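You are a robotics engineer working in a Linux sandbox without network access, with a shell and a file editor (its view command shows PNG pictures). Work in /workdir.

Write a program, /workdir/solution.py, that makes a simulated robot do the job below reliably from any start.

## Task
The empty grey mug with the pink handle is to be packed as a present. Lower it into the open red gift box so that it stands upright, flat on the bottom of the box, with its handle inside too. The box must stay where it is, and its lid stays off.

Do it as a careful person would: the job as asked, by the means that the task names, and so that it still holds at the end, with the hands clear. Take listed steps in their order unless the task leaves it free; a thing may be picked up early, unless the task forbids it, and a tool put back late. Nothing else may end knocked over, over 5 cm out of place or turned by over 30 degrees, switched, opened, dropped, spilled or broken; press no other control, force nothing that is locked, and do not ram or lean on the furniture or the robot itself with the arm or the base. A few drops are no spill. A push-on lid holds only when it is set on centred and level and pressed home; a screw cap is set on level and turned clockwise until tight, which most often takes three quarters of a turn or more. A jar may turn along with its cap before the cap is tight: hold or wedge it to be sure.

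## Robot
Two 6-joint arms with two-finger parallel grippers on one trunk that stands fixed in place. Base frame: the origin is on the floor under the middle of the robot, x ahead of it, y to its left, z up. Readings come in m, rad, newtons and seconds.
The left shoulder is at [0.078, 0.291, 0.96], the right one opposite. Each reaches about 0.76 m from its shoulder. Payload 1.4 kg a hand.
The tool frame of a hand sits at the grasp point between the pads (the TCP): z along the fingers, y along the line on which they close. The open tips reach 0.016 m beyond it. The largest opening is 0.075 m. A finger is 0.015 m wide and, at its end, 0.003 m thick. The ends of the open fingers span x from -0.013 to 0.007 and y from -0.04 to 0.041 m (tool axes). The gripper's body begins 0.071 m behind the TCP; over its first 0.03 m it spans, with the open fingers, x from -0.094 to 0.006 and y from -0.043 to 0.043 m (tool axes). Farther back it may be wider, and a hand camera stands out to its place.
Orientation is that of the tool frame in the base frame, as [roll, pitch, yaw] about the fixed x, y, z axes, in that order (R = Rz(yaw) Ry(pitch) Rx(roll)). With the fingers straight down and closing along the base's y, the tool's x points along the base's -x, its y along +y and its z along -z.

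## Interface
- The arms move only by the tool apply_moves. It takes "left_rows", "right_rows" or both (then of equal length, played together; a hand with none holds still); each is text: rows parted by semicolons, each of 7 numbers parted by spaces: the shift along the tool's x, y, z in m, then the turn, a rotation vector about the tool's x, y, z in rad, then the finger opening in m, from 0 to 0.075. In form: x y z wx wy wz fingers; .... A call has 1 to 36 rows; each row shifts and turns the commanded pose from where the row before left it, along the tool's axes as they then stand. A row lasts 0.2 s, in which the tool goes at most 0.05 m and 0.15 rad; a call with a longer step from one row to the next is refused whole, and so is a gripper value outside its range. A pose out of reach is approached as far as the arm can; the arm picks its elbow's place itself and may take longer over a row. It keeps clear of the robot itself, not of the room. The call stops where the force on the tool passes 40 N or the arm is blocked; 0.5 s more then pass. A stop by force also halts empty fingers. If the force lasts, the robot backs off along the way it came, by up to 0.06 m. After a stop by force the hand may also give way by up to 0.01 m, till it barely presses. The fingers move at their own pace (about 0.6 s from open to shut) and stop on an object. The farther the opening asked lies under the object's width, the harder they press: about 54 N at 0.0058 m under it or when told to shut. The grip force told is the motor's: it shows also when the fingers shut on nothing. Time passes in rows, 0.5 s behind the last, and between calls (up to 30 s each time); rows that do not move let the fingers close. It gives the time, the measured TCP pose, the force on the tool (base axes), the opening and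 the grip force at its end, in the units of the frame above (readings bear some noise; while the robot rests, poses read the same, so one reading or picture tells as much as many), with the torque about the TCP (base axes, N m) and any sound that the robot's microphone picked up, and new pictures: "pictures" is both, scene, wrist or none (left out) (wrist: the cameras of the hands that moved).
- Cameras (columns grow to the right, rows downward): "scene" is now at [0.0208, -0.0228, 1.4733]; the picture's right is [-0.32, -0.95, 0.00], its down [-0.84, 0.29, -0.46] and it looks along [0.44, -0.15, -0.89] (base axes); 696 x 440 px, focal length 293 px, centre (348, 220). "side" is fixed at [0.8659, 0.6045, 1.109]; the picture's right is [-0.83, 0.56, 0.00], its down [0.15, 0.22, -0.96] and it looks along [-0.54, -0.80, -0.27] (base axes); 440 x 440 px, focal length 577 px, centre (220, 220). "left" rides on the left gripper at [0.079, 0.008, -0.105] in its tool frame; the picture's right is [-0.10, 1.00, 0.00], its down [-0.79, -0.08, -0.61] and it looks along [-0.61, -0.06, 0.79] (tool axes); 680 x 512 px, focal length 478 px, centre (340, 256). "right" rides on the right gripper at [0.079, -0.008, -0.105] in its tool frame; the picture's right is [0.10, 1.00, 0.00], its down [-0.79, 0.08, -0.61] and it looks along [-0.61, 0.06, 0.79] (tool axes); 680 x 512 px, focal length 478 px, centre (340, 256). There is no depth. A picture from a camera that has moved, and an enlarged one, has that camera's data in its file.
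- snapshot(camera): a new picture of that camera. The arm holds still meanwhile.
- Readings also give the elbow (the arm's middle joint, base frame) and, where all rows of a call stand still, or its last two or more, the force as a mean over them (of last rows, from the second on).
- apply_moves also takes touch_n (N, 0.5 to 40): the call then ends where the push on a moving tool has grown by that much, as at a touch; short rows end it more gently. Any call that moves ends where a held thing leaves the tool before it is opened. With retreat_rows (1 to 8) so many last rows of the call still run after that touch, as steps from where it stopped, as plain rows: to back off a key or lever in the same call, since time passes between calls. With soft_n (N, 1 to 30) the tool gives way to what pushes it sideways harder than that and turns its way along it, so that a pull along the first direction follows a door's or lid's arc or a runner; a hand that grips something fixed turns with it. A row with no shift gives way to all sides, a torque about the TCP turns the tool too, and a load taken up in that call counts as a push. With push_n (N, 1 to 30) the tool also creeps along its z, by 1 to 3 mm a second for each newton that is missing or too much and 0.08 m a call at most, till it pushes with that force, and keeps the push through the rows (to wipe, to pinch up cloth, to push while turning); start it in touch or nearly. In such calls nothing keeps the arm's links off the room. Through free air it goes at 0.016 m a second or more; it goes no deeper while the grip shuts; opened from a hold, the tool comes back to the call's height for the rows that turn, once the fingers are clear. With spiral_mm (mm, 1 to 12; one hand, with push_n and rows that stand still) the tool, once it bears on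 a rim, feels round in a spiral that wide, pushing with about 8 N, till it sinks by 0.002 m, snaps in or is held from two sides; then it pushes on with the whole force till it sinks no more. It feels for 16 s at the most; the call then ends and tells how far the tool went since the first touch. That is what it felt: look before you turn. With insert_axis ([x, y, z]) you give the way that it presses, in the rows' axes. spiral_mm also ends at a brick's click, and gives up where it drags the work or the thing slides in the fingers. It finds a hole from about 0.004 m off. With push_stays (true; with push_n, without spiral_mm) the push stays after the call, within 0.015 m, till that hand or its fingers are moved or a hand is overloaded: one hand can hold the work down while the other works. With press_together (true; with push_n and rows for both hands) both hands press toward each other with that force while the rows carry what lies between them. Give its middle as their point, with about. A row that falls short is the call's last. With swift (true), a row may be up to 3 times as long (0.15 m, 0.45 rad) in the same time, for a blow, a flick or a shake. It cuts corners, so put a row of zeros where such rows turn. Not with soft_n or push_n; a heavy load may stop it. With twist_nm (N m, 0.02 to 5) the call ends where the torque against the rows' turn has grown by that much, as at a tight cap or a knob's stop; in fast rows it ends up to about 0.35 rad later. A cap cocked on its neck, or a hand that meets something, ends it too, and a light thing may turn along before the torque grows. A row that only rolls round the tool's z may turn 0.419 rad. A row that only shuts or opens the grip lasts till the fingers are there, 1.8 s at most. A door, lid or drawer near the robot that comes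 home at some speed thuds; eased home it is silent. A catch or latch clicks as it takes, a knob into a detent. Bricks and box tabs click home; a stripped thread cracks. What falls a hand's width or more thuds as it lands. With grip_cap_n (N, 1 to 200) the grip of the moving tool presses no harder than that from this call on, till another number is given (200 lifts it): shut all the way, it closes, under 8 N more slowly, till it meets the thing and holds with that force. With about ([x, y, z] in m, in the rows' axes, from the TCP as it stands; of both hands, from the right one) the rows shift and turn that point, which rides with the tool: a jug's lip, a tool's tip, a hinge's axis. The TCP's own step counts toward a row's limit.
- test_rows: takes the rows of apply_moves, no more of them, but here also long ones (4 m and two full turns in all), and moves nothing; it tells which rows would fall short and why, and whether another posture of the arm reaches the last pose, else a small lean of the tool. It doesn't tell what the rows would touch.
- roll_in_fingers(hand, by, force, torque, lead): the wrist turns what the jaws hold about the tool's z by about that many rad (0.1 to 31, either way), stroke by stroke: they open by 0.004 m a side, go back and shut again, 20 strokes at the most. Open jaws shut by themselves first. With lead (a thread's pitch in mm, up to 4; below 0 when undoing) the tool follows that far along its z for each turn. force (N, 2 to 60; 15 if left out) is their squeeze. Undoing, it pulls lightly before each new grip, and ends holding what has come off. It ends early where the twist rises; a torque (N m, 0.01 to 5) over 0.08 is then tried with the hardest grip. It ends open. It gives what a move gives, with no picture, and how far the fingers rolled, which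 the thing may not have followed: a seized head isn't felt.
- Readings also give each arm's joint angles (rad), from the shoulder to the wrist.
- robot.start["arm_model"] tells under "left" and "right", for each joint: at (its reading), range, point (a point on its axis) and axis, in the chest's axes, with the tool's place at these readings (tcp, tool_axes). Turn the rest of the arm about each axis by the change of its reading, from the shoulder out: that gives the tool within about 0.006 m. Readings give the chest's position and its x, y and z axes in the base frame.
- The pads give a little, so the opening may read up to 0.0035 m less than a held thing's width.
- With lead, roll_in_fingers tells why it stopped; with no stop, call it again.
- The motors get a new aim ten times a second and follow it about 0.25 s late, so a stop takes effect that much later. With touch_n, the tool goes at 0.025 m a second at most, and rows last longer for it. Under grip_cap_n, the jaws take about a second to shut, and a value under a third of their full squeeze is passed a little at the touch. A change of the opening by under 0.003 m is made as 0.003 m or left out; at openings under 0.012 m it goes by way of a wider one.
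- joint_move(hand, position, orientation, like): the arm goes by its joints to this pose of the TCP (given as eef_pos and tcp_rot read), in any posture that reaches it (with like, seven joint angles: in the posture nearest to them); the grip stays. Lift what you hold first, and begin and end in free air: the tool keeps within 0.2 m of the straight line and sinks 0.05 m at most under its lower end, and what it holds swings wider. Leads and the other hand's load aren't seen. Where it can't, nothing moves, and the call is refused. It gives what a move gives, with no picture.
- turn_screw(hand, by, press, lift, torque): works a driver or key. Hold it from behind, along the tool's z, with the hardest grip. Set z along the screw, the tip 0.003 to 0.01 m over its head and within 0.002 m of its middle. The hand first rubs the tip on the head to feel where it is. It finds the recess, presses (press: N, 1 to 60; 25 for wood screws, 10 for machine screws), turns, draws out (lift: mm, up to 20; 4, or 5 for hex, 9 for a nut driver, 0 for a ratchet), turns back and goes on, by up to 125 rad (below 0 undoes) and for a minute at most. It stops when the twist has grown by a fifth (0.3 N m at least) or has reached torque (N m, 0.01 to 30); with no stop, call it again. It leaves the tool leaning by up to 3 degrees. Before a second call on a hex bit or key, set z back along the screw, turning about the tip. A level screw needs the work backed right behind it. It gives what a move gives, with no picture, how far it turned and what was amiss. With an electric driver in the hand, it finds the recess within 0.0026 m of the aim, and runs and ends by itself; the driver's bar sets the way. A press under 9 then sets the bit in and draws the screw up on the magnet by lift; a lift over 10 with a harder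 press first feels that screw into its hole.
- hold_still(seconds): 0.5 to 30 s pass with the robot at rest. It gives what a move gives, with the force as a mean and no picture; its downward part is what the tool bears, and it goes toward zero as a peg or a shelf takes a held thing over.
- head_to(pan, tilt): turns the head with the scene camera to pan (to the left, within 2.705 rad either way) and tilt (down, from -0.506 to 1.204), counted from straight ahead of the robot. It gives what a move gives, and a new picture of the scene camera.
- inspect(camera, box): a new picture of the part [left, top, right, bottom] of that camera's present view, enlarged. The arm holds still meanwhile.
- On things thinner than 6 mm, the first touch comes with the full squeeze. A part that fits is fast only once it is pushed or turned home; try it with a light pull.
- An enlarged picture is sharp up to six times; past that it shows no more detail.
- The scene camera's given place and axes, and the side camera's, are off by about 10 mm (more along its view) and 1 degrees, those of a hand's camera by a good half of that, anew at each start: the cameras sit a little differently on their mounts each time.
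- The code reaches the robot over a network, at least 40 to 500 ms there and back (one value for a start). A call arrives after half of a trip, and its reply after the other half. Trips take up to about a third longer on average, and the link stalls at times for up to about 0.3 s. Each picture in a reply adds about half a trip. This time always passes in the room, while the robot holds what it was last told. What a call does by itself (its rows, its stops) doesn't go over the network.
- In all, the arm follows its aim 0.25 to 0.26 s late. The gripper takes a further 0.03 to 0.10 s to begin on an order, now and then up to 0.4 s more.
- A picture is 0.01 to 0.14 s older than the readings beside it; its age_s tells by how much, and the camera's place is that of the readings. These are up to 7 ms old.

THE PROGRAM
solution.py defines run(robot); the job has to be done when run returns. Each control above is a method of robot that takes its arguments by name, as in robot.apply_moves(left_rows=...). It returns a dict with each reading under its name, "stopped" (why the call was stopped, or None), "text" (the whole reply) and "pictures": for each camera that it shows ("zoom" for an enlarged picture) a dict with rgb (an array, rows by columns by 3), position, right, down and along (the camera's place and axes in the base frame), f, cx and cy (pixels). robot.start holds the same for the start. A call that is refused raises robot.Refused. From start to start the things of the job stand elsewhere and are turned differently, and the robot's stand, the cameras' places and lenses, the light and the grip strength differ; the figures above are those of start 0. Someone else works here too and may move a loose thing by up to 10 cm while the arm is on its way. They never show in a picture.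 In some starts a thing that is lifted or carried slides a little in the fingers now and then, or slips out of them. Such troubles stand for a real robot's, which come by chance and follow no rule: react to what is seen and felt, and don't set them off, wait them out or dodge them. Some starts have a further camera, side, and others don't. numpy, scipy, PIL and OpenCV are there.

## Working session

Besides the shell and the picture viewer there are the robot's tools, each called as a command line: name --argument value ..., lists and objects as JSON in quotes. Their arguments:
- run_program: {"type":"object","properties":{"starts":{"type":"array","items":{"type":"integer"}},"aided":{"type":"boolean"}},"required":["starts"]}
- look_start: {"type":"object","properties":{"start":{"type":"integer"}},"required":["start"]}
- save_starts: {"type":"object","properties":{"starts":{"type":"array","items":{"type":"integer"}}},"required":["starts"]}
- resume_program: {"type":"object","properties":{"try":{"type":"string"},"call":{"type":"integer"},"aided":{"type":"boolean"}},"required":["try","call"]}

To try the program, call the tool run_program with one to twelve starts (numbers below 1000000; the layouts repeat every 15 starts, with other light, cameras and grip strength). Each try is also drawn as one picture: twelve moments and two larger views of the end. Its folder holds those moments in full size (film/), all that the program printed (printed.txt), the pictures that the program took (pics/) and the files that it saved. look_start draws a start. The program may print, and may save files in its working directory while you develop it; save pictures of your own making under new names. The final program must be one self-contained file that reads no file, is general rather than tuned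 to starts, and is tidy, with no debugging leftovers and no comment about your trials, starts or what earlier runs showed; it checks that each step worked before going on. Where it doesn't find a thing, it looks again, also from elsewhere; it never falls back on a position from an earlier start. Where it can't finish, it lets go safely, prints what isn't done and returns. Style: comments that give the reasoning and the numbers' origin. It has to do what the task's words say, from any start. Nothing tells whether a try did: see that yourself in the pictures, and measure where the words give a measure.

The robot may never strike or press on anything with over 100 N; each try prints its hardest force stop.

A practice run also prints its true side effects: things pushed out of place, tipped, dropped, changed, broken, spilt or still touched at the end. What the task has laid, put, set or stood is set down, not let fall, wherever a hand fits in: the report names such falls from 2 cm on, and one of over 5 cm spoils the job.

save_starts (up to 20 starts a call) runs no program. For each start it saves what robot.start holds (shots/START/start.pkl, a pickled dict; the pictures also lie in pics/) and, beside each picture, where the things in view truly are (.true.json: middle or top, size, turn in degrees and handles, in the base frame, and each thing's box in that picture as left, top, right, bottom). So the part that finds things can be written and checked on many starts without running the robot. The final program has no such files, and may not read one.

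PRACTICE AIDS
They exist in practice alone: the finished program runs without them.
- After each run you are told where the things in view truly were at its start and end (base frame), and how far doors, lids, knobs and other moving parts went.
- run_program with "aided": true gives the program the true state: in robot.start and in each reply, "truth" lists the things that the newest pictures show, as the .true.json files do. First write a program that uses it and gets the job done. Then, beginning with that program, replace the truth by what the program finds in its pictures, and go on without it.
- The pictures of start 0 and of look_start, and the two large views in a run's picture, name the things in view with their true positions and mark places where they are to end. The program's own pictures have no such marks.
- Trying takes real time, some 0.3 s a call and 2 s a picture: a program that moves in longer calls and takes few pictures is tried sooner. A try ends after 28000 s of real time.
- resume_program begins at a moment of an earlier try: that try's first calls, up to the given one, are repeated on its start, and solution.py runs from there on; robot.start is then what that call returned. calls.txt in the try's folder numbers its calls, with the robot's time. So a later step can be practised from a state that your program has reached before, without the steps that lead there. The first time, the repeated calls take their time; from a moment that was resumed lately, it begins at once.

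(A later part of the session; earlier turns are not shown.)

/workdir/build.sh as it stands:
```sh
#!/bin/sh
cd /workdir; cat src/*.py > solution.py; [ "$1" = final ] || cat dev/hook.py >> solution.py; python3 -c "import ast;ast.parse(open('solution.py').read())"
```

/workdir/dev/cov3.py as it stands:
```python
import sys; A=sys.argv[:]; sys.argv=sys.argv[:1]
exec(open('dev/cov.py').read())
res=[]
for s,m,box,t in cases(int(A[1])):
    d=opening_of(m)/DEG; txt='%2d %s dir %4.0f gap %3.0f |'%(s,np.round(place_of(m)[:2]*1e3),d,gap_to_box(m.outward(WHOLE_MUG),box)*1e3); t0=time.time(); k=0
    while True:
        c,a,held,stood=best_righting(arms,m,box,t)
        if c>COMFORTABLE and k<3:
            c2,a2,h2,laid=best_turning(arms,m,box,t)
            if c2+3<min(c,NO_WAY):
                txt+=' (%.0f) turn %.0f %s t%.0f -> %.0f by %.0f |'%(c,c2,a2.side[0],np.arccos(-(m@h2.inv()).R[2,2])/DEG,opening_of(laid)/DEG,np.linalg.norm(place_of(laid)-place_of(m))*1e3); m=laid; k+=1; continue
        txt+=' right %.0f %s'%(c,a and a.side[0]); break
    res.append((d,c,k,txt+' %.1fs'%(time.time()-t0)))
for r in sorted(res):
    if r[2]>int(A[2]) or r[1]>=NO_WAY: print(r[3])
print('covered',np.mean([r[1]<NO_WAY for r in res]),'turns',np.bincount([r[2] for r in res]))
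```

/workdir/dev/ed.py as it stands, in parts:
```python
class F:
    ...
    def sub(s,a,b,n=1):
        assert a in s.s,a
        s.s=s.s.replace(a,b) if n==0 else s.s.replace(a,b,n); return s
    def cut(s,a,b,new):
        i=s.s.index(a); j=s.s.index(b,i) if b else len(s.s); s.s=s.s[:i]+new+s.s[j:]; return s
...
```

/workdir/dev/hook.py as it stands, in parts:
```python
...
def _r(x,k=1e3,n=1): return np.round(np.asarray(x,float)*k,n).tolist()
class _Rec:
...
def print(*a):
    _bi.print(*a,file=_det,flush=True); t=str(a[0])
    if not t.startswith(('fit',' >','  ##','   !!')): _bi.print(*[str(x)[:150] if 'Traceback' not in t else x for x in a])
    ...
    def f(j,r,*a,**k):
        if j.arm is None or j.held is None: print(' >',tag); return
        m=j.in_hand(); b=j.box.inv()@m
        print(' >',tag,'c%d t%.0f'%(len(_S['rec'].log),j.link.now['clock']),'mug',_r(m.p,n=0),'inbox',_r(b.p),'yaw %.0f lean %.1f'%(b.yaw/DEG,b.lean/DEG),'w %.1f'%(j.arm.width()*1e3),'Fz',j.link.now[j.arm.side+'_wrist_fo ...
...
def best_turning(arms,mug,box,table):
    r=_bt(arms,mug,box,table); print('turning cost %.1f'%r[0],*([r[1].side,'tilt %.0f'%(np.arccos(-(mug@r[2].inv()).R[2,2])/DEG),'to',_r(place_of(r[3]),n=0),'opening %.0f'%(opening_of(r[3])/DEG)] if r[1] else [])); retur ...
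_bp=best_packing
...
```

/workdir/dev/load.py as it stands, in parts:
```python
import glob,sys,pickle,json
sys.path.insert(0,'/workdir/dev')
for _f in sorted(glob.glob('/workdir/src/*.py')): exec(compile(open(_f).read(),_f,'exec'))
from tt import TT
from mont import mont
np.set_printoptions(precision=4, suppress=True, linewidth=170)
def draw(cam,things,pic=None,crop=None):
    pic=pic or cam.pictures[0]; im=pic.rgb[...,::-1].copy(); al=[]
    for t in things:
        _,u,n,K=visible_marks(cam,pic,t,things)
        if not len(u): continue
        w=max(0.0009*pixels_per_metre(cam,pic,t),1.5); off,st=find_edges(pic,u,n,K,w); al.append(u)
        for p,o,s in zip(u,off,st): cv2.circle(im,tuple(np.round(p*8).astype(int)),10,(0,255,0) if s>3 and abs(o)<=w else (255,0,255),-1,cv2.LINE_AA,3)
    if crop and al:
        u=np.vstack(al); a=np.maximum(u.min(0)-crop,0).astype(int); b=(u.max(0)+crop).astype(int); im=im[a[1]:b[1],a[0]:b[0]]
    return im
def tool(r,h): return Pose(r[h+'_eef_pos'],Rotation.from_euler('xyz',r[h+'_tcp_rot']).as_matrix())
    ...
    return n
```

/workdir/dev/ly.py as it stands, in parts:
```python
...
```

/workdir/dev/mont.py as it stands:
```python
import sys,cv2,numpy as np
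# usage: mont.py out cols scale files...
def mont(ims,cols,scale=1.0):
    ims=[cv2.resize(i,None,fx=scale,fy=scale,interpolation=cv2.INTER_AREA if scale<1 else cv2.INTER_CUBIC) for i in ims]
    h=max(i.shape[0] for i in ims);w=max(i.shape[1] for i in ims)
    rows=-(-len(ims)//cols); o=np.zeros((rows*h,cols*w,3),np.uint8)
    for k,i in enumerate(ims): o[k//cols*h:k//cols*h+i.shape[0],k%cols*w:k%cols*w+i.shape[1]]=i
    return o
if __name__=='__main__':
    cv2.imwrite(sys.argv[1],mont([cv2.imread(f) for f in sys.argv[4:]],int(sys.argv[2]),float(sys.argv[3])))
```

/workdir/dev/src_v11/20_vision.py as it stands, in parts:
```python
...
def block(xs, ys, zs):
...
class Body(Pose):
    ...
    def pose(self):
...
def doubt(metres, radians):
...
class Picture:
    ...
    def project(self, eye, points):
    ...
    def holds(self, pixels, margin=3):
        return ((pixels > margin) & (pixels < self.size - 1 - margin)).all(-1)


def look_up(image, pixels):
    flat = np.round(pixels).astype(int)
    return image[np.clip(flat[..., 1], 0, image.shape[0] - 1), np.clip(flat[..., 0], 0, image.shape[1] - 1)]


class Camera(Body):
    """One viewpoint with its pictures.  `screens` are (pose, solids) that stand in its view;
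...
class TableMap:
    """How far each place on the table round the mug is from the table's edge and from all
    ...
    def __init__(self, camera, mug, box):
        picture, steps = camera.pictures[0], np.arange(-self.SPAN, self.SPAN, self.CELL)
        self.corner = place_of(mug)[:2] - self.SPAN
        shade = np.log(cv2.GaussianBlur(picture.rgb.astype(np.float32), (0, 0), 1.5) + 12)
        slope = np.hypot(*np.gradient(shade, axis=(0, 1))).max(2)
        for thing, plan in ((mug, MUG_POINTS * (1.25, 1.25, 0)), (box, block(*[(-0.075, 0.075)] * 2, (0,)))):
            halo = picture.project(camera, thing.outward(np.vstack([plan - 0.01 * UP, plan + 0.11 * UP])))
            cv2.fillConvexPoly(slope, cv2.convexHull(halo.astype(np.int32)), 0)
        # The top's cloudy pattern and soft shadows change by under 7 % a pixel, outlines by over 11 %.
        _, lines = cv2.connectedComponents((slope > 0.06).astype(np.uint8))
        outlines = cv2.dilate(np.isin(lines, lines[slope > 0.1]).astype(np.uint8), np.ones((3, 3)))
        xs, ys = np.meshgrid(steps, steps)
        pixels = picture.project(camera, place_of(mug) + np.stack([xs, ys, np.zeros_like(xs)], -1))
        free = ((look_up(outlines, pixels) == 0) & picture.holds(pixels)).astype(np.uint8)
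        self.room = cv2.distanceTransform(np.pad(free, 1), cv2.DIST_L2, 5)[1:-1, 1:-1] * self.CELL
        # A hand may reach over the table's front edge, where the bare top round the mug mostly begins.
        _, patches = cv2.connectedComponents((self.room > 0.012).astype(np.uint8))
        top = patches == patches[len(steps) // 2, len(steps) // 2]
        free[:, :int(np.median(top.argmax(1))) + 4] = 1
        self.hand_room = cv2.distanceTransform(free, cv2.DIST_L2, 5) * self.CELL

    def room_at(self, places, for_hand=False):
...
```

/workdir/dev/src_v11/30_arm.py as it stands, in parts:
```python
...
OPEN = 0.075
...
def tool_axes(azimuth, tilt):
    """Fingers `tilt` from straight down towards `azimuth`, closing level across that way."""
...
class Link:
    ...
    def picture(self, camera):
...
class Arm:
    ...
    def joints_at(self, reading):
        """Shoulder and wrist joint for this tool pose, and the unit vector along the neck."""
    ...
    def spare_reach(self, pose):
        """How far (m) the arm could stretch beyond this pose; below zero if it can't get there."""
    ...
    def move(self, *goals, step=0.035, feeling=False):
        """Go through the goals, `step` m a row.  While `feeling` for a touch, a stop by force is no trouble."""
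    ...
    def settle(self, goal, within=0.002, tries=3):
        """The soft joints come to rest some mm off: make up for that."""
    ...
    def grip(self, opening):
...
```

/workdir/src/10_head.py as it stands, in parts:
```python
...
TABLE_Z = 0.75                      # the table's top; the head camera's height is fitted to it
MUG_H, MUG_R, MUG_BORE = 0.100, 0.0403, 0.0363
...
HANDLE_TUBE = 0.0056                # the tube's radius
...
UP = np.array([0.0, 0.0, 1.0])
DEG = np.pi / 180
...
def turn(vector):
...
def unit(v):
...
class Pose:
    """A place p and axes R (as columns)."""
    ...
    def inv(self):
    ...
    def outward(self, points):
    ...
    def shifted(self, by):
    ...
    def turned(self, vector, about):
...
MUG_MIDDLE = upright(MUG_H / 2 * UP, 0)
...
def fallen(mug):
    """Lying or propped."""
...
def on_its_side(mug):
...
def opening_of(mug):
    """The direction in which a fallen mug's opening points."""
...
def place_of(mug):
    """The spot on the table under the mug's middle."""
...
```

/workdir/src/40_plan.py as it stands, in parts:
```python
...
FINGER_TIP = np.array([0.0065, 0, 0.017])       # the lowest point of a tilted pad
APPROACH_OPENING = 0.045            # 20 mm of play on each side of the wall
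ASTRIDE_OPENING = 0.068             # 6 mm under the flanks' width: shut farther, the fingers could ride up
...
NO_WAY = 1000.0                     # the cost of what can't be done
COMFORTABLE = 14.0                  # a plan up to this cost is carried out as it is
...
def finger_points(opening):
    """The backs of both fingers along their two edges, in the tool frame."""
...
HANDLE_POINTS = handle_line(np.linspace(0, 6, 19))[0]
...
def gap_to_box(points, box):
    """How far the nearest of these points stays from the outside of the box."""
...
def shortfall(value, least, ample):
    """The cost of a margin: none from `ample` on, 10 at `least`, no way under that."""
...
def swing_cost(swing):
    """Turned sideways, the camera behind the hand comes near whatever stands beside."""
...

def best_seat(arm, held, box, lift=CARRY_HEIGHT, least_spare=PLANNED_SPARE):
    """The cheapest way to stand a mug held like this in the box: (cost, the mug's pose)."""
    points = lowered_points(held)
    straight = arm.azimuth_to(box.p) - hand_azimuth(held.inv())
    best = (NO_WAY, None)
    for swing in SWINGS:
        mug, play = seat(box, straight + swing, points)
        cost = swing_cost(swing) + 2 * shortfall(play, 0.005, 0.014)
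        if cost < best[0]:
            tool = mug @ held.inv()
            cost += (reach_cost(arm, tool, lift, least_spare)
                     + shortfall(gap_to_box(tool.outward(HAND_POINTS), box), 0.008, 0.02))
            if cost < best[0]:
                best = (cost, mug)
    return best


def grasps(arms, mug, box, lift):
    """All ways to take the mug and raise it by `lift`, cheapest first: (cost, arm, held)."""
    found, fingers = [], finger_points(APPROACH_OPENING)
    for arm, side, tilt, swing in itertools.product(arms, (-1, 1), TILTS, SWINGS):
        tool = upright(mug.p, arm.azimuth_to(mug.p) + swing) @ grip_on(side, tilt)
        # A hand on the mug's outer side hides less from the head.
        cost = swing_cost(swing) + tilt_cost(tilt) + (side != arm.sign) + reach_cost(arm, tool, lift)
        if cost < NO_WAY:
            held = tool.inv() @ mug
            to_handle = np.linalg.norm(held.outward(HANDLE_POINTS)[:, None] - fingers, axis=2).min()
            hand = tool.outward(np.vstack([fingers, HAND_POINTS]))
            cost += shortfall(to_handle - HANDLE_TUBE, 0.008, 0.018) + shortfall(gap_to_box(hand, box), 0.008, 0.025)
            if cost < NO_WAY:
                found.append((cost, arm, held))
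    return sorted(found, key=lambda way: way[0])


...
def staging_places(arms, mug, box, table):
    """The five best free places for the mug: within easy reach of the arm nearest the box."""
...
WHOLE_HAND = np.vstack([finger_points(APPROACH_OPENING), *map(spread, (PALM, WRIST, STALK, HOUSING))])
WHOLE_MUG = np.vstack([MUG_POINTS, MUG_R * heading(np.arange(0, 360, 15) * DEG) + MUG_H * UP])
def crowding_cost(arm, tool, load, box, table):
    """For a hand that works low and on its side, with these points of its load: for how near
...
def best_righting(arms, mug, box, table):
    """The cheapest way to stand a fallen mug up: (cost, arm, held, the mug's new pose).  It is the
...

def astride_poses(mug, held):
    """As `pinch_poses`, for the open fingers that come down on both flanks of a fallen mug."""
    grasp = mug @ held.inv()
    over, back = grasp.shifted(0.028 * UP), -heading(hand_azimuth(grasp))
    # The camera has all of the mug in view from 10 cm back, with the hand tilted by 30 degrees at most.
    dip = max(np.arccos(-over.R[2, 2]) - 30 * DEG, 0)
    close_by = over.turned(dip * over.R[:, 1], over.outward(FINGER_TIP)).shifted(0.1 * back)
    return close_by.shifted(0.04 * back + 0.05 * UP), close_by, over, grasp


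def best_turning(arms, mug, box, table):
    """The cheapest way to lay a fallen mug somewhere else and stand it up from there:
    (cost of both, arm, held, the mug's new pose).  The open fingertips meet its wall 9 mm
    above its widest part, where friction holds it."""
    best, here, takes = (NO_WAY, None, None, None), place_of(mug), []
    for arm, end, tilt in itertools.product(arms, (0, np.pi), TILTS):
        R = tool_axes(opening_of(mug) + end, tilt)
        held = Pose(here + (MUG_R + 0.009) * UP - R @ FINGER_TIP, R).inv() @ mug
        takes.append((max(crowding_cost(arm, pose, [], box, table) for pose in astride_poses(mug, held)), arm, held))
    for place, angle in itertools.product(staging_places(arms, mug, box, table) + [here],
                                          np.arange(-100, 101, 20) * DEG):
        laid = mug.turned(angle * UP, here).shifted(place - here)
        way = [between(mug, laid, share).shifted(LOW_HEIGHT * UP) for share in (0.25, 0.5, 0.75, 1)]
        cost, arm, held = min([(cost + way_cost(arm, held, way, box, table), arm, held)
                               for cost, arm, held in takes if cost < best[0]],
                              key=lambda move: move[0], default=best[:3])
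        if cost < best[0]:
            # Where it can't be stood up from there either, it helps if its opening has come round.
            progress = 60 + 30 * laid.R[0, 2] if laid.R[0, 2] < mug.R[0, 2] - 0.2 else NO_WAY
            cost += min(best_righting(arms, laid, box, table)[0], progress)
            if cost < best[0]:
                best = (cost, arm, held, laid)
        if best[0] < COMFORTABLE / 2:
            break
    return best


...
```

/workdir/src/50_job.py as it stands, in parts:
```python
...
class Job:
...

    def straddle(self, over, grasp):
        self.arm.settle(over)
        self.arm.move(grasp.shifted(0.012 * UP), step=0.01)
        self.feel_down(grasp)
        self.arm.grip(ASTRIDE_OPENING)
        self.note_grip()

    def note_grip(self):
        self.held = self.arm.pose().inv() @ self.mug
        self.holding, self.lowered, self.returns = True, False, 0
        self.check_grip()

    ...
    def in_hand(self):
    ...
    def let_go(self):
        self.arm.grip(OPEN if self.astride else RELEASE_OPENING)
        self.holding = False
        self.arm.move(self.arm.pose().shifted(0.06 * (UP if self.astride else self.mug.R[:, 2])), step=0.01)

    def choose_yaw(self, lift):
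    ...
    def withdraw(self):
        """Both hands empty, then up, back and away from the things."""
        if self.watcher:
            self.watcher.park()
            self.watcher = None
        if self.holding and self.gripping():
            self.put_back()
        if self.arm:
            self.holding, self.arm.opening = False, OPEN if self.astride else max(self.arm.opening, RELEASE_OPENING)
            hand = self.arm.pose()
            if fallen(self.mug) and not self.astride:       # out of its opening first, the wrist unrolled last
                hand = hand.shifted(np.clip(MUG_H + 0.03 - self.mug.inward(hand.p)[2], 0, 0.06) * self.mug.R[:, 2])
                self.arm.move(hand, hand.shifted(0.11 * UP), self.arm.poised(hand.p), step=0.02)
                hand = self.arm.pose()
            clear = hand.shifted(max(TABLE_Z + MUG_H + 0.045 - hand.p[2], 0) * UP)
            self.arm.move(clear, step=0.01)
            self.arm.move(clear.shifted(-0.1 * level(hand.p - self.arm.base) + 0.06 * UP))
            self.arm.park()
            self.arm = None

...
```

```bash
cd /workdir && rm -rf dev/src_v12 && cp -r src dev/src_v12 && cat > /tmp/e6.py <<'EOF'
import sys; sys.path.insert(0,'dev')
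from ed import F
with F('src/40_plan.py') as f:
    f.cut('def astride_poses(','    for place, angle in itertools.product(staging_places(arms, mug, box, table) + [here],','''def off_axis(mug, tool):
    """The direction straight from the mug's axis to a hand that is astride it."""
    return unit(np.cross(mug.R[:, 2], np.cross(mug.R[:, 2], tool.R[:, 2])))


def astride_poses(mug, held):
    """As `pinch_poses`, for the open fingers that come onto both flanks of a lying mug."""
    grasp = mug @ held.inv()
    out = off_axis(mug, grasp)
    # The camera has all of the mug in view from 10 cm off, with the hand tilted by 30 degrees at most.
    R = turn(max(np.arccos(min(-grasp.R[:, 2] @ out, 1)) - 30 * DEG, 0) * grasp.R[:, 1]) @ grasp.R
    close_by = Pose((mug @ MUG_MIDDLE).p - R @ (-0.055, 0, 0.1), R)
    return close_by.shifted(-0.06 * R[:, 2]), close_by, grasp.shifted(0.028 * out), grasp


def best_turning(arms, mug, box, table):
    """The cheapest way to lay a lying mug somewhere else and stand it up from there:
    (cost of both, arm, held, the mug's new pose).  The open fingertips meet its wall 9 mm
    short of its widest part, where friction holds it.  The hand may be tilted along the
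    mug and rolled round it, as the arm needs."""
    best, here, takes = (NO_WAY, None, None, None), place_of(mug), []
    middle = here + MUG_R * UP
    for arm, end, tilt, roll in itertools.product(arms, (0, np.pi), np.arange(0, 65, 8) * DEG,
                                                  np.arange(-48, 49, 12) * DEG):
        R = tool_axes(opening_of(mug) + end, tilt)
        held = Pose(middle + 0.009 * UP - R @ FINGER_TIP, R).turned(roll * mug.R[:, 2], middle).inv() @ mug
        cost = swing_cost(roll) + max(crowding_cost(arm, pose, [], box, table) for pose in astride_poses(mug, held))
        takes.append((cost + handle_cost(held, OPEN), arm, held))
    takes = sorted(takes, key=lambda way: way[0])[:16]
''')
    f.sub('''def best_seat(arm,''','''def handle_cost(held, opening):
    """For how near the open fingers come to the handle."""
    apart = np.linalg.norm(held.outward(HANDLE_POINTS)[:, None] - finger_points(opening), axis=2).min()
    return shortfall(apart - HANDLE_TUBE, 0.008, 0.018)


def best_seat(arm,''')
    f.sub('''            to_handle = np.linalg.norm(held.outward(HANDLE_POINTS)[:, None] - fingers, axis=2).min()
''','')
    f.sub('shortfall(to_handle - HANDLE_TUBE, 0.008, 0.018) + shortfall(gap_to_box(hand','handle_cost(held, APPROACH_OPENING) + shortfall(gap_to_box(hand')
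EOF
python3 /tmp/e6.py; sed -n '/^def best_turning/,/^def lookout/p' src/40_plan.py | tail -24
(python3 dev/cov4.py 0 > /tmp/c0.txt &  python3 dev/cov4.py 1 > /tmp/c1.txt; wait); cat /tmp/c0.txt /tmp/c1.txt
```

```text
        R = tool_axes(opening_of(mug) + end, tilt)
        held = Pose(middle + 0.009 * UP - R @ FINGER_TIP, R).turned(roll * mug.R[:, 2], middle).inv() @ mug
        cost = swing_cost(roll) + max(crowding_cost(arm, pose, [], box, table) for pose in astride_poses(mug, held))
        takes.append((cost + handle_cost(held, OPEN), arm, held))
    takes = sorted(takes, key=lambda way: way[0])[:16]
    for place, angle in itertools.product(staging_places(arms, mug, box, table) + [here],
                                          np.arange(-100, 101, 20) * DEG):
        laid = mug.turned(angle * UP, here).shifted(place - here)
        way = [between(mug, laid, share).shifted(LOW_HEIGHT * UP) for share in (0.25, 0.5, 0.75, 1)]
        cost, arm, held = min([(cost + way_cost(arm, held, way, box, table), arm, held)
                               for cost, arm, held in takes if cost < best[0]],
                              key=lambda move: move[0], default=best[:3])
        if cost < best[0]:
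            # Where it can't be stood up from there either, it helps if its opening has come round.
            progress = 60 + 30 * laid.R[0, 2] if laid.R[0, 2] < mug.R[0, 2] - 0.2 else NO_WAY
            cost += min(best_righting(arms, laid, box, table)[0], progress)
            if cost < best[0]:
                best = (cost, arm, held, laid)
        if best[0] < COMFORTABLE / 2:
            break
    return best


def lookout(arm, target, head):
covered 1.0 turns [ 4 23  3]
covered 1.0 turns [14 13  3]
```

```bash
cd /workdir && cat > /tmp/e7.py <<'EOF'
import sys; sys.path.insert(0,'dev')
from ed import F
with F('src/50_job.py') as f:
    f.cut('    def straddle(','    def note_grip(','''    def straddle(self, over, grasp):
        """Aimed 3 mm too deep, both fingertips are sure to bear on the wall."""
        self.arm.settle(over)
        self.arm.move(grasp, step=0.008)
        self.arm.settle(grasp.shifted(-0.003 * off_axis(self.mug, grasp)))
        self.arm.grip(ASTRIDE_OPENING)
        self.note_grip()

''')
    f.sub('''        self.arm.move(self.arm.pose().shifted(0.06 * (UP if self.astride else self.mug.R[:, 2])), step=0.01)
''','''        hand = self.arm.pose()
        self.arm.move(hand.shifted(0.06 * (off_axis(self.in_hand(), hand) if self.astride else self.mug.R[:, 2])),
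                      step=0.01)
''')
with F('dev/hook.py') as f:
    f.sub("""'tilt %.0f'%(np.arccos(-(mug@r[2].inv()).R[2,2])/DEG),'to',_r(place_of(r[3]),n=0)""","""'tilt %.0f roll %.0f'%(np.arcsin(abs(r[2].R[2,2]))/DEG,np.arccos(min(1,off_axis(mug,mug@r[2].inv())[2]))/DEG),'to',_r(place_of(r[3]),n=0)""")
EOF
python3 /tmp/e7.py; ./build.sh; grep -n "head_to" runs/045_start316/calls.txt | head; grep -H "HARNESS" runs/04[0-4]*/printed.txt | cut -c1-80; (python3 dev/cov3.py 5 9 | tail -8)
```

```text
5:5 8.9 s head_to
24:24 42.2 s head_to
74:74 109.7 s head_to
95:95 141.7 s head_to
106:106 147.2 s head_to
117:117 152.7 s head_to
runs/044_start128/printed.txt:HARNESS ENDS at call 49
runs/044_start129/printed.txt:HARNESS ENDS at call 82
runs/044_start130/printed.txt:HARNESS ENDS at call 85
runs/044_start133/printed.txt:HARNESS ENDS at call 72
runs/044_start134/printed.txt:HARNESS ENDS at call 45
runs/044_start135/printed.txt:HARNESS ENDS at call 37
covered 1.0 turns [29 39  6  1]
```

resume_program --try "045_start316" --call 94 --aided true

```text
start 316: the program ran to its end; ended at 160 s after 35 calls; force stops 0; side effects: mug tipped; mug was dropped, not set down; picture: runs/048_start316/film.png
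truly, at the start (base frame, m): mug middle [0.667, 0.09, 0.8], turned -133.0 degrees; gift box top [0.592, -0.109, 0.754], turned -150.0 degrees; gift box middle [0.592, -0.109, 0.798], turned -150.0 degrees; pen pot middle [0.64, -0.355, 0.799], turned -90.0 degrees; box lid middle [0.64, 0.28, 0.776], turned -90.0 degrees
truly, at the end (base frame, m): mug middle [0.691, 0.002, 0.788], turned -11.0 degrees; gift box top [0.592, -0.13, 0.754], turned -154.0 degrees
truly, parts that move: stapler arm turns from 0 (shut) to 9 (open) degrees: -0 at the start, -0 to -0 on the way, -0 at the end; ink pad lid turns from 0 (shut) to 180 (open) degrees: 180 at the start, 180 to 180 on the way, 180 at the end
lying at [664.0, -3.0, 750.0] opening 77 handle -12 cost 1000.0 0s
turning cost 1000.0
Starting over: the mug lies where neither arm can stand it up.
lying at [664.0, -3.0, 750.0] opening 77 handle -12 cost 1000.0 0s
turning cost 1000.0
Starting over: the mug lies where neither arm can stand it up.
lying at [664.0, -3.0, 750.0] opening 77 handle -12 cost 1000.0 0s
turning cost 1000.0
Not done: the mug is not packed (the mug lies where neither arm can stand it up).
calls 35 cpu 10
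```

resume_program --try "044_start129" --call 82 --aided true

```text
start 129: the program ran to its end; ended at 286 s after 116 calls; force stops 0; side effects: none; picture: runs/049_start129/film.png
truly, at the start (base frame, m): mug middle [0.557, 0.02, 0.8], turned -127.0 degrees; gift box top [0.595, -0.158, 0.754], turned -137.0 degrees; box lid middle [0.59, 0.33, 0.776], turned -90.0 degrees; gift box middle [0.595, -0.158, 0.798], turned -137.0 degrees
truly, at the end (base frame, m): mug middle [0.598, -0.178, 0.804], turned -20.0 degrees; box lid middle [0.59, 0.33, 0.776], turned -90.0 degrees; pen pot middle [0.625, -0.4, 0.799], turned -90.0 degrees
truly, parts that move: stapler arm turns from 0 (shut) to 9 (open) degrees: -0 at the start, -0 to -0 on the way, -0 at the end; ink pad lid turns from 0 (shut) to 180 (open) degrees: 180 at the start, 180 to 180 on the way, 180 at the end; punch button slides from 0 (shut) to 6 (open) mm: -0 at the start, -0 to -0 on the way, -0 at the end
lying at [521.0, 11.0, 750.0] opening -169 handle -80 cost 3.5 left tilt 48 y_up 24 to [536.0, 71.0, 750.0] 0s
Done: the mug stands in the box, handle inside, and the hands are clear.
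calls 116 cpu 9
```

resume_program --try "044_start134" --call 45 --aided true

```text
start 134: the program ran to its end; ended at 101 s after 35 calls; force stops 0; side effects: mug tipped; mug was dropped, not set down; picture: runs/050_start134/film.png
truly, at the start (base frame, m): mug middle [0.686, -0.023, 0.8], turned -64.0 degrees; gift box middle [0.546, -0.244, 0.798], turned 149.0 degrees; box lid middle [0.59, 0.33, 0.776], turned -90.0 degrees; pen pot middle [0.59, -0.53, 0.799], turned -90.0 degrees
truly, at the end (base frame, m): mug middle [0.703, -0.121, 0.776], turned -8.0 degrees; pen pot middle [0.59, -0.53, 0.799], turned -90.0 degrees; box lid middle [0.59, 0.33, 0.776], turned -90.0 degrees; gift box middle [0.546, -0.244, 0.798], turned 149.0 degrees
truly, parts that move: stapler arm turns from 0 (shut) to 9 (open) degrees: -0 at the start, -0 to -0 on the way, -0 at the end; ink pad lid turns from 0 (shut) to 180 (open) degrees: 180 at the start, 180 to 180 on the way, 180 at the end
lying at [679.0, -134.0, 750.0] opening -96 handle -6 cost 1000.0 0s
turning cost 1000.0
Starting over: the mug lies where neither arm can stand it up.
lying at [680.0, -133.0, 750.0] opening -96 handle -6 cost 1000.0 0s
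turning cost 1000.0
Starting over: the mug lies where neither arm can stand it up.
lying at [680.0, -133.0, 750.0] opening -96 handle -6 cost 1000.0 0s
turning cost 1000.0
Not done: the mug is not packed (the mug lies where neither arm can stand it up).
calls 35 cpu 9
```

resume_program --try "044_start135" --call 37 --aided true

```text
start 135: the program ran to its end; ended at 301 s after 164 calls; force stops 0; side effects: none; picture: runs/051_start135/film.png
truly, at the start (base frame, m): mug middle [0.631, 0.139, 0.8], turned 161.0 degrees; gift box middle [0.562, -0.088, 0.798], turned 52.0 degrees; box lid middle [0.59, 0.33, 0.776], turned -90.0 degrees
truly, at the end (base frame, m): mug middle [0.573, -0.095, 0.804], turned -14.0 degrees; pen pot middle [0.59, -0.356, 0.799], turned -90.0 degrees; box lid middle [0.59, 0.33, 0.776], turned -90.0 degrees
truly, parts that move: stapler arm turns from 0 (shut) to 9 (open) degrees: -0 at the start, -0 to -0 on the way, -0 at the end; ink pad lid turns from 0 (shut) to 180 (open) degrees: 180 at the start, 180 to 180 on the way, 180 at the end
lying at [608.0, 84.0, 750.0] opening -141 handle 130 cost 1000.0 0s
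turning cost 6.5 left tilt 25 roll 36 to [533.0, 99.0, 750.0] opening 159
lying at [530.0, 93.0, 750.0] opening 160 handle 71 cost 1.9 right tilt 48 y_up 16 to [545.0, 93.0, 750.0] 0s
Done: the mug stands in the box, handle inside, and the hands are clear.
calls 164 cpu 12
```

```bash
cd /workdir && cat > dev/why2.py <<'EOF'
import sys; A=sys.argv[:]; sys.argv=sys.argv[:1]
exec(open('dev/cov.py').read())
def parts(arm,tool,load,box,table):
    sp=arm.spare_reach(tool); wrist=arm.joints_at(tool)[1]+block(*[(-0.035,0,0.035)]*3)
    pts=np.vstack([tool.outward(WHOLE_HAND),wrist,*load]); h=pts[:,2]-TABLE_Z
    return np.array([sp-0.016,gap_to_box(pts,box)-0.004,h.min()-0.008,np.maximum(table.room_at(pts,True),h-0.055).min()-0.002])*1e3
for fn in A[1:]:
    mp,mR,bp,bR,room,corner,hand=pickle.load(open(fn,'rb')); mug,box=Pose(mp,mR),Pose(bp,bR); t=TableMap.__new__(TableMap); t.room,t.corner,t.hand_room=room,corner,hand
    print(fn,'gap',gap_to_box(mug.outward(WHOLE_MUG),box),'room',t.room_at(place_of(mug)),'places',[np.round(p[:2],2) for p in staging_places(arms,mug,box,t)])
    middle=place_of(mug)+MUG_R*UP; L=[]
    for arm,end,tilt,roll in itertools.product(arms,(0,np.pi),np.arange(0,65,8)*DEG,np.arange(-72,73,12)*DEG):
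        R=tool_axes(opening_of(mug)+end,tilt); held=Pose(middle+0.009*UP-R@FINGER_TIP,R).turned(roll*mug.R[:,2],middle).inv()@mug
        P=np.array([parts(arm,p,[],box,t) for p in astride_poses(mug,held)])
        L.append((P.min(),arm.side,round(end/DEG),round(tilt/DEG),round(roll/DEG),P.min(0).round(),P.argmin(0),handle_cost(held,OPEN)))
    for l in sorted(L,key=lambda l:-l[0])[:7]: print('  ',*l[1:])
EOF
python3 dev/why2.py $(ls runs/048_start316/lying*.pkl | head -1) $(ls runs/050_start134/lying*.pkl | head -1); cd runs; python3 ../dev/mont.py /tmp/o.jpg 2 0.8 $(ls 048_start316/fit*survey.jpg | head -1) $(ls 050_start134/fit*survey.jpg | head -1)
```

```text
runs/048_start316/lying026.pkl gap 0.00558104711007032 room 0.030562798 places [array([ 0.71, -0.02]), array([0.72, 0.03]), array([ 0.74, -0.18]), array([ 0.72, -0.06]), array([0.69, 0.1 ])]
   left 0 0 -72 [95. 14.  7. -2.] [3 1 3 3] 0.0
   left 0 0 -60 [80.  7. 16. -2.] [3 1 3 3] 0.0
   left 180 16 -72 [89. 11.  6. -2.] [3 3 3 3] 0.0
   left 180 16 -60 [75.  9. 15. -2.] [3 3 3 3] 0.0
   left 180 16 -48 [44.  8. 20. -2.] [3 3 3 3] 0.0
   left 180 16 -36 [ 2.  9. 25. -2.] [3 3 3 3] 0.0
   left 180 24 -72 [94. 24.  5. -2.] [3 3 3 3] 0.0
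runs/050_start134/lying026.pkl gap 0.0526023803836279 room 0.031181397 places [array([ 0.71, -0.22]), array([ 0.72, -0.18]), array([ 0.69, -0.27]), array([ 0.68, -0.01]), array([ 0.66, -0.31])]
   left 0 40 60 [ 6.  9. 15. -2.] [3 2 3 3] 0.0
   left 0 40 72 [16.  8.  1. -2.] [3 2 3 3] 0.0
   left 0 48 60 [ 7. 22. 13. -2.] [3 2 3 3] 0.0
   left 0 48 72 [16. 21. -1. -2.] [3 2 3 3] 0.0
   left 0 56 60 [ 4. 37.  9. -2.] [3 2 3 3] 0.0
   right 180 0 48 [36.  1. 20. -2.] [3 1 3 3] 0.0
   right 180 8 36 [16.  6. 25. -2.] [3 1 3 3] 0.0
```

View /tmp/o.jpg

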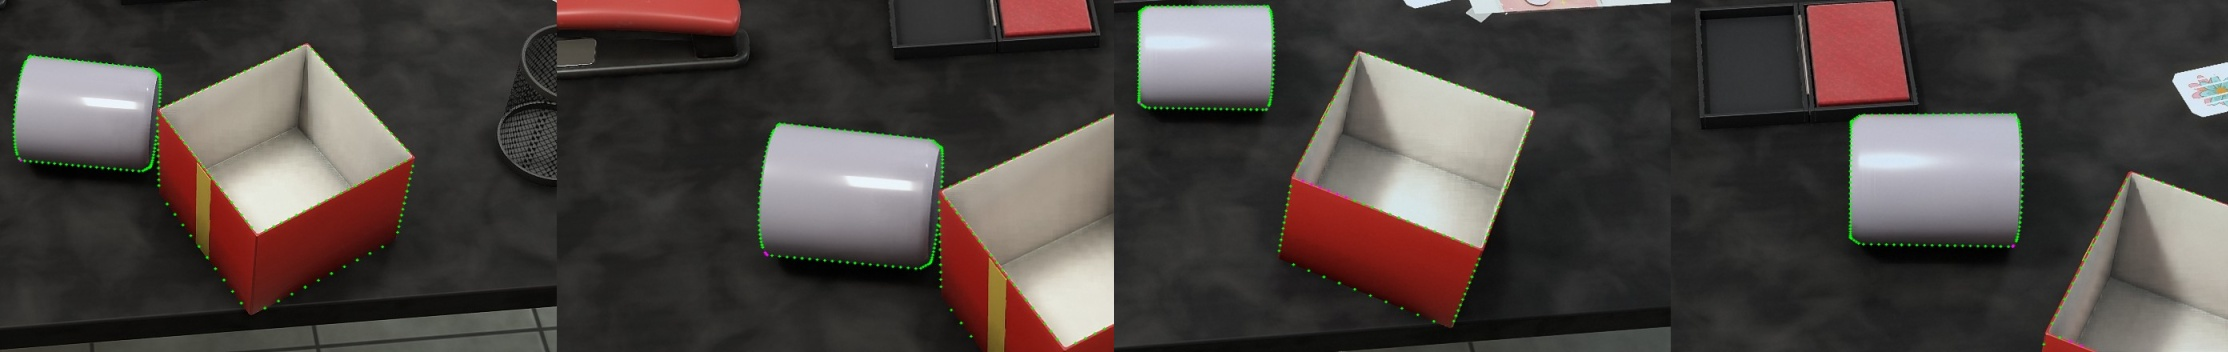

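```bash
cd /workdir && cat > dev/tm2.py <<'EOF'
exec(open('dev/load.py').read())
import re
def load(run,k=0):
    d='runs/'+run; fn=sorted(glob.glob(d+'/lying*.pkl'))[k]
    mp,mR,bp,bR,room,corner,hand=pickle.load(open(fn,'rb')); mug,box=Pose(mp,mR),Pose(bp,bR)
    txt=[l for l in open(d+'/detail.txt') if ' survey ' in l and l.startswith('fit'+fn[-7:-4])][0]
    c=int(re.findall(r' c(\d+) ',txt)[0]); start,log=pickle.load(open(d+'/log.pkl','rb'))
    nz=sum(n=='inspect' for n,_,_ in log[:c]); f=sorted(glob.glob(d+'/pics/*_zoom.png'))
    f=f[len(f)-sum(n=='inspect' for n,_,_ in log)+nz]
    j=json.load(open(f[:-3]+'json')); j['rgb']=cv2.imread(f)[...,::-1].copy(); p=Picture(j)
    dp,dr=[np.array(eval(x)) for x in re.findall(r'cam(\[.*?\]) (\[.*?\])',txt)[0]]
    return Camera(Pose(p.told.p+dp/1e3,turn(dr*DEG)@p.told.R),doubt(1,1),[p]),mug,box
def show(cam,mug,box):
    t=TableMap(cam,mug,box); p=cam.pictures[0]; im=p.rgb[...,::-1].copy()
    iy,ix=np.nonzero(t.room==0); P=np.c_[t.corner+np.c_[ix,iy]*t.CELL,np.full(len(ix),TABLE_Z)]
    for u in p.project(cam,P).astype(int): cv2.circle(im,tuple(int(v) for v in u),0,(0,255,255),-1)
    u=p.project(cam,place_of(mug)).astype(int); return np.pad(im,((200,200),(200,200),(0,0)))[u[1]+50:u[1]+330,u[0]+20:u[0]+380],t
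if sys.argv[1:] and sys.argv[0].endswith('tm2.py'):
    cv2.imwrite('/tmp/o.jpg',mont([show(*load(r))[0] for r in sys.argv[1:]],3,1.4))
EOF
python3 dev/tm2.py 048_start316 050_start134 051_start135 049_start129 047_start320 044_start128
```

```text
(no output)
```

View /tmp/o.jpg

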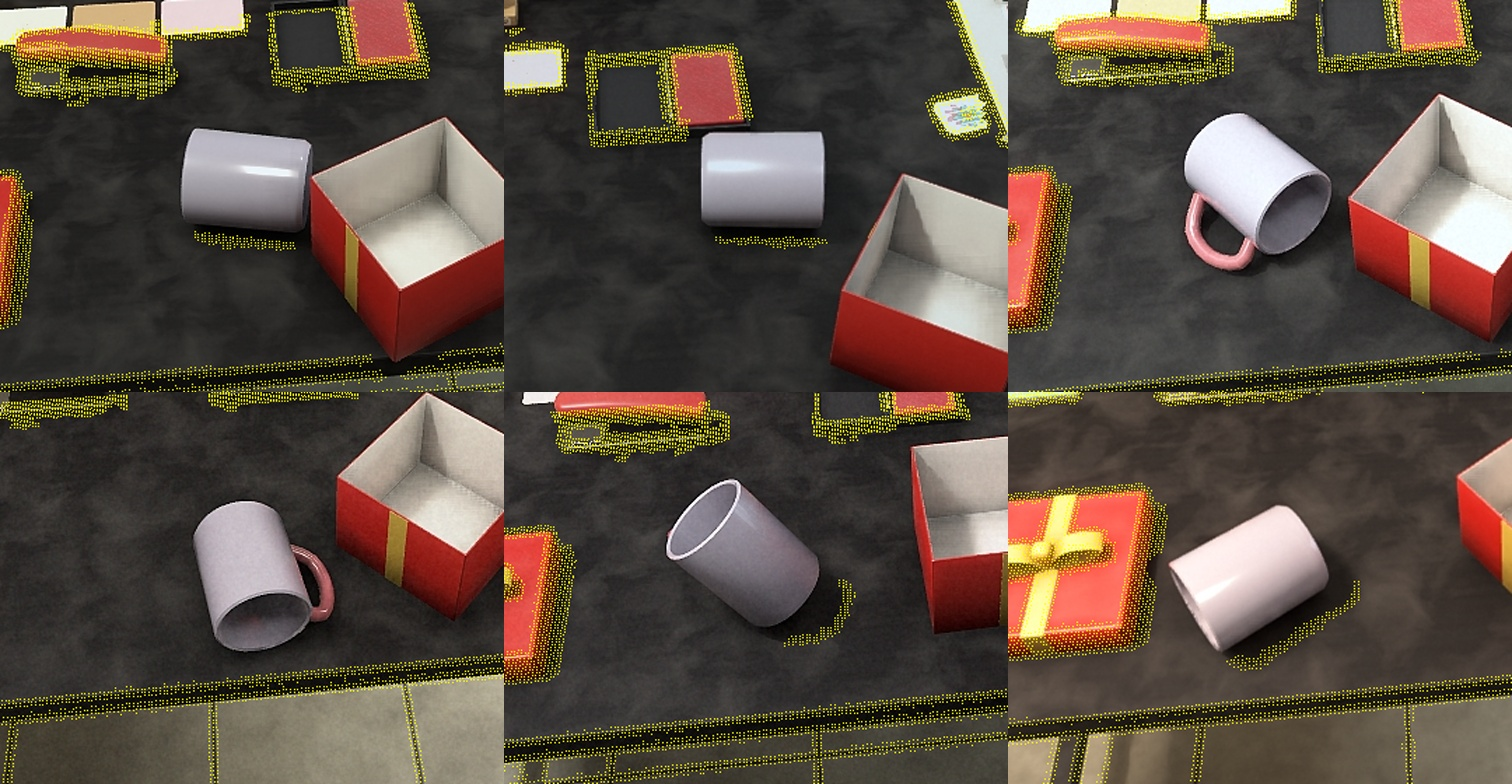

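```bash
cd /workdir && cat > /tmp/e8.py <<'EOF'
import sys; sys.path.insert(0,'dev')
from ed import F
with F('src/20_vision.py') as f:
    f.sub('''            halo = picture.project(camera, thing.outward(np.vstack([plan - 0.01 * UP, plan + 0.11 * UP])))
            cv2.fillConvexPoly(slope, cv2.convexHull(halo.astype(np.int32)), 0)
''','''            slope[picture.covered(camera, thing.outward(np.vstack([plan - 0.01 * UP, plan + 0.11 * UP])))] = 0
        if fallen(mug):     # its shadow, up to 3 cm round it, is sharp: there only what outshines the table counts
            under = mug.outward(block((-0.055, 0.055), (-0.055, 0.055), (-0.03, 0.13))) * (1, 1, 0) + TABLE_Z * UP
            light = shade.max(2)
            slope[picture.covered(camera, under) & (light < np.percentile(light, 35) + np.log(1.5))] = 0
''')
    f.sub('''        return ((pixels > margin) & (pixels < self.size - 1 - margin)).all(-1)
''','''        return ((pixels > margin) & (pixels < self.size - 1 - margin)).all(-1)

    def covered(self, eye, points):
        """Which pixels does the convex solid round these points cover?"""
        outline = cv2.convexHull(self.project(eye, points).astype(np.int32))
        return cv2.fillConvexPoly(np.zeros(self.rgb.shape[:2], np.uint8), outline, 1) > 0
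''')
EOF
python3 /tmp/e8.py; python3 dev/tm2.py 048_start316 050_start134 051_start135 049_start129 047_start320 044_start128
cat > dev/pl2.py <<'EOF'
import sys; A=sys.argv[:]; sys.argv=['x']
exec(open('dev/cov.py').read()); exec(open('dev/tm2.py').read().split('\n',1)[1])
for run in A[1:]:
    cam,m,box=load(run); t=TableMap(cam,m,box); t0=time.time()
    c=best_righting(arms,m,box,t)[0]; txt='%s %s dir %.0f right %.0f'%(run,np.round(place_of(m)[:2]*1e3),opening_of(m)/DEG,c)
    if c>COMFORTABLE and on_its_side(m):
        c2,a,h,laid=best_turning(arms,m,box,t); txt+=' turn %.0f'%c2
        if a: txt+=' %s tilt %.0f roll %.0f -> %s %.0f'%(a.side,np.arcsin(abs(h.R[2,2]))/DEG,np.arccos(min(1,off_axis(m,m@h.inv())[2]))/DEG,np.round(place_of(laid)[:2]*1e3),opening_of(laid)/DEG)
    print(txt,'%.0fs'%(time.time()-t0))
EOF
python3 dev/pl2.py $(ls runs/*/lying*.pkl | cut -d/ -f2 | sort -u | grep -E "^0(4[0-9]|5)" )
```

```text
041_start121 [644. 115.] dir -153 right 5 0s
042_start120 [580. 169.] dir 170 right 2 0s
044_start128 [490. 162.] dir 123 right 1000 turn 1 left tilt 18 roll 2 -> [490.  87.] 143 1s
044_start129 [520.  11.] dir -169 right 3 0s
044_start130 [647.  11.] dir -115 right 10 0s
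044_start133 [706.  67.] dir 50 right 1000 turn 10 left tilt 23 roll 48 -> [601. -23.] 70 5s
044_start134 [ 679. -134.] dir -96 right 1000 turn 21 right tilt 8 roll 36 -> [544.  16.] -56 4s
044_start135 [608.  84.] dir -141 right 1000 turn 7 left tilt 25 roll 36 -> [533.  99.] 159 1s
046_start320 [632.  96.] dir 75 right 1 0s
047_start320 [632.  96.] dir 75 right 1 0s
048_start316 [664.  -3.] dir 77 right 1000 turn 10 left tilt 41 roll 48 -> [589.  87.] 157 5s
049_start129 [521.  11.] dir -169 right 4 0s
050_start134 [ 679. -134.] dir -96 right 1000 turn 21 right tilt 8 roll 36 -> [544.  16.] -56 5s
051_start135 [608.  84.] dir -141 right 1000 turn 7 left tilt 25 roll 36 -> [533.  99.] 159 1s
```

View /tmp/o.jpg

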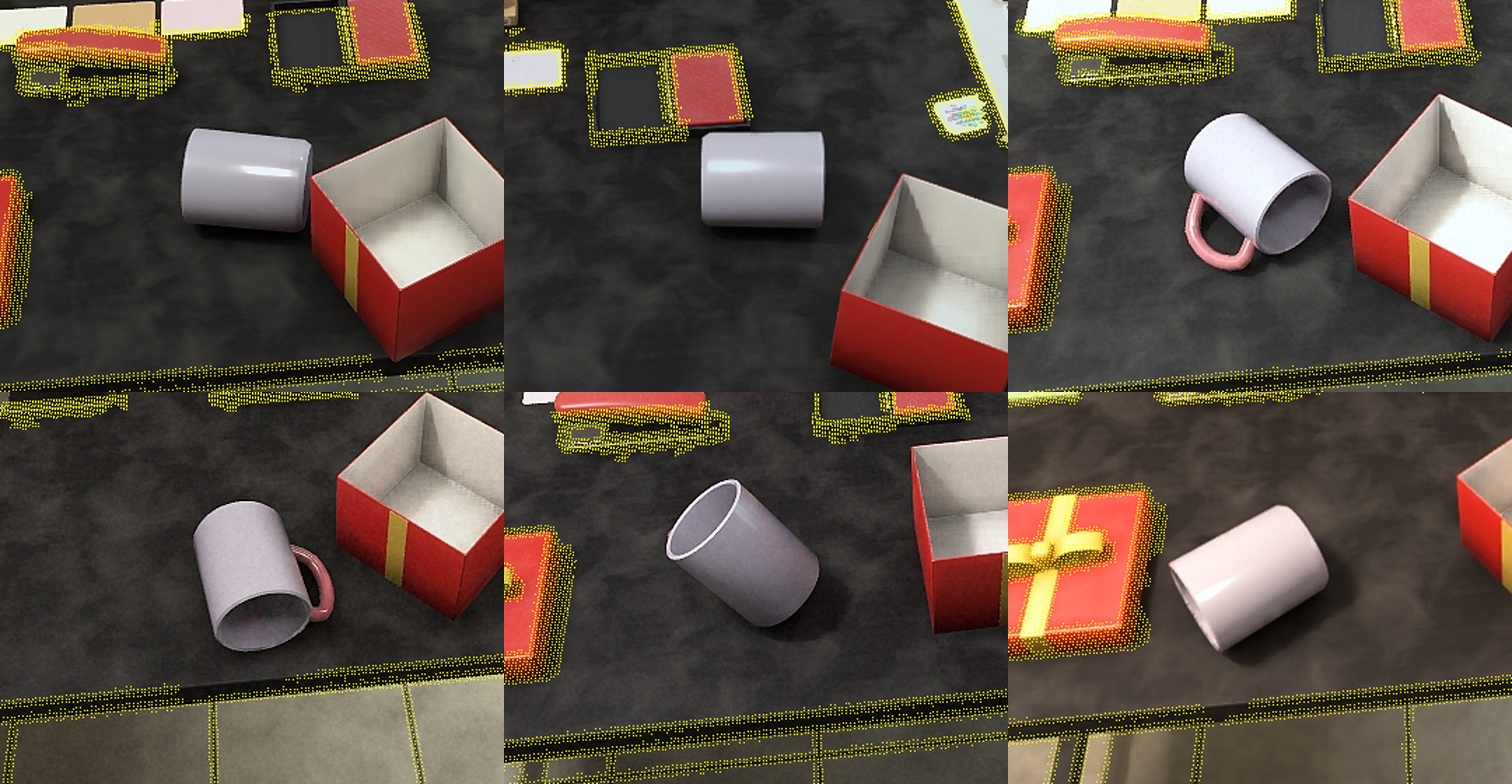

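```bash
cd /workdir && ./build.sh
```

```text
(no output)
```

resume_program --try "045_start316" --call 94 --aided true

```text
start 316: the program ran to its end; ended at 403 s after 190 calls; force stops 0; side effects: none; picture: runs/052_start316/film.png
truly, at the start (base frame, m): mug middle [0.667, 0.09, 0.8], turned -133.0 degrees; gift box top [0.592, -0.109, 0.754], turned -150.0 degrees; gift box middle [0.592, -0.109, 0.798], turned -150.0 degrees; pen pot middle [0.64, -0.355, 0.799], turned -90.0 degrees; box lid middle [0.64, 0.28, 0.776], turned -90.0 degrees
truly, at the end (base frame, m): mug middle [0.603, -0.123, 0.804], turned 50.0 degrees
truly, parts that move: stapler arm turns from 0 (shut) to 9 (open) degrees: -0 at the start, -0 to -0 on the way, -0 at the end; ink pad lid turns from 0 (shut) to 180 (open) degrees: 180 at the start, 180 to 180 on the way, 180 at the end
lying at [664.0, -3.0, 750.0] opening 77 handle -12 cost 1000.0 0s
turning cost 9.8 left tilt 41 roll 48 to [589.0, 87.0, 750.0] opening 157
Starting over: the left arm was stopped (stopped in row 22 (left hand): the held thing left the tool; the commanded pose is now the measured one).
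lying at [620.0, 75.0, 750.0] opening 132 handle 43 cost 8.9 right tilt 60 y_up 1 to [590.0, 45.0, 750.0] 0s
Done: the mug stands in the box, handle inside, and the hands are clear.
calls 190 cpu 25
```

resume_program --try "044_start134" --call 45 --aided true

```text
start 134: the program ran to its end; ended at 139 s after 55 calls; force stops 0; side effects: mug tipped; mug was dropped, not set down; picture: runs/053_start134/film.png
truly, at the start (base frame, m): mug middle [0.686, -0.023, 0.8], turned -64.0 degrees; gift box middle [0.546, -0.244, 0.798], turned 149.0 degrees; box lid middle [0.59, 0.33, 0.776], turned -90.0 degrees; pen pot middle [0.59, -0.53, 0.799], turned -90.0 degrees
truly, at the end (base frame, m): mug middle [0.703, -0.121, 0.776], turned -8.0 degrees; box lid middle [0.59, 0.33, 0.776], turned -90.0 degrees; pen pot middle [0.59, -0.53, 0.799], turned -90.0 degrees
truly, parts that move: ink pad lid turns from 0 (shut) to 180 (open) degrees: 180 at the start, 180 to 180 on the way, 180 at the end; punch button slides from 0 (shut) to 6 (open) mm: -0 at the start, -0 to -0 on the way, -0 at the end; stapler arm turns from 0 (shut) to 9 (open) degrees: -0 at the start, -0 to -0 on the way, -0 at the end
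lying at [679.0, -134.0, 750.0] opening -96 handle -6 cost 1000.0 0s
turning cost 21.3 right tilt 8 roll 36 to [544.0, 16.0, 750.0] opening -56
Starting over: the mug is no longer under the hand.
lying at [678.0, -127.0, 750.0] opening -96 handle -6 cost 1000.0 0s
turning cost 1000.0
Starting over: the mug lies where neither arm can stand it up.
lying at [678.0, -128.0, 750.0] opening -96 handle -6 cost 1000.0 0s
turning cost 1000.0
Starting over: the mug lies where neither arm can stand it up.
lying at [678.0, -128.0, 750.0] opening -96 handle -6 cost 1000.0 0s
turning cost 1000.0
Not done: the mug is not packed (the mug lies where neither arm can stand it up).
calls 55 cpu 17
```

resume_program --try "044_start133" --call 72 --aided true

```text
start 133: the program ran to its end; ended at 307 s after 154 calls; force stops 0; side effects: none; picture: runs/054_start133/film.png
truly, at the start (base frame, m): mug middle [0.612, 0.029, 0.8], turned -35.0 degrees; gift box top [0.598, -0.191, 0.754], turned 122.0 degrees; gift box middle [0.598, -0.191, 0.798], turned 122.0 degrees; box lid middle [0.64, 0.33, 0.776], turned -90.0 degrees; pen pot middle [0.712, -0.4, 0.799], turned -90.0 degrees
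truly, at the end (base frame, m): mug middle [0.603, -0.198, 0.804], turned -32.0 degrees
truly, parts that move: stapler arm turns from 0 (shut) to 9 (open) degrees: -0 at the start, -0 to -0 on the way, -0 at the end; ink pad lid turns from 0 (shut) to 180 (open) degrees: 180 at the start, 180 to 180 on the way, 180 at the end; kitchen scale tare button slides from 0 (shut) to 2 (open) mm: -0 at the start, -0 to -0 on the way, -0 at the end
lying at [706.0, 67.0, 750.0] opening 50 handle -39 cost 1000.0 0s
turning cost 9.6 left tilt 23 roll 48 to [601.0, -23.0, 750.0] opening 70
lying at [610.0, -25.0, 750.0] opening 70 handle -19 cost 3.8 left tilt 52 y_up 24 to [595.0, -25.0, 750.0] 0s
Done: the mug stands in the box, handle inside, and the hands are clear.
calls 154 cpu 16
```

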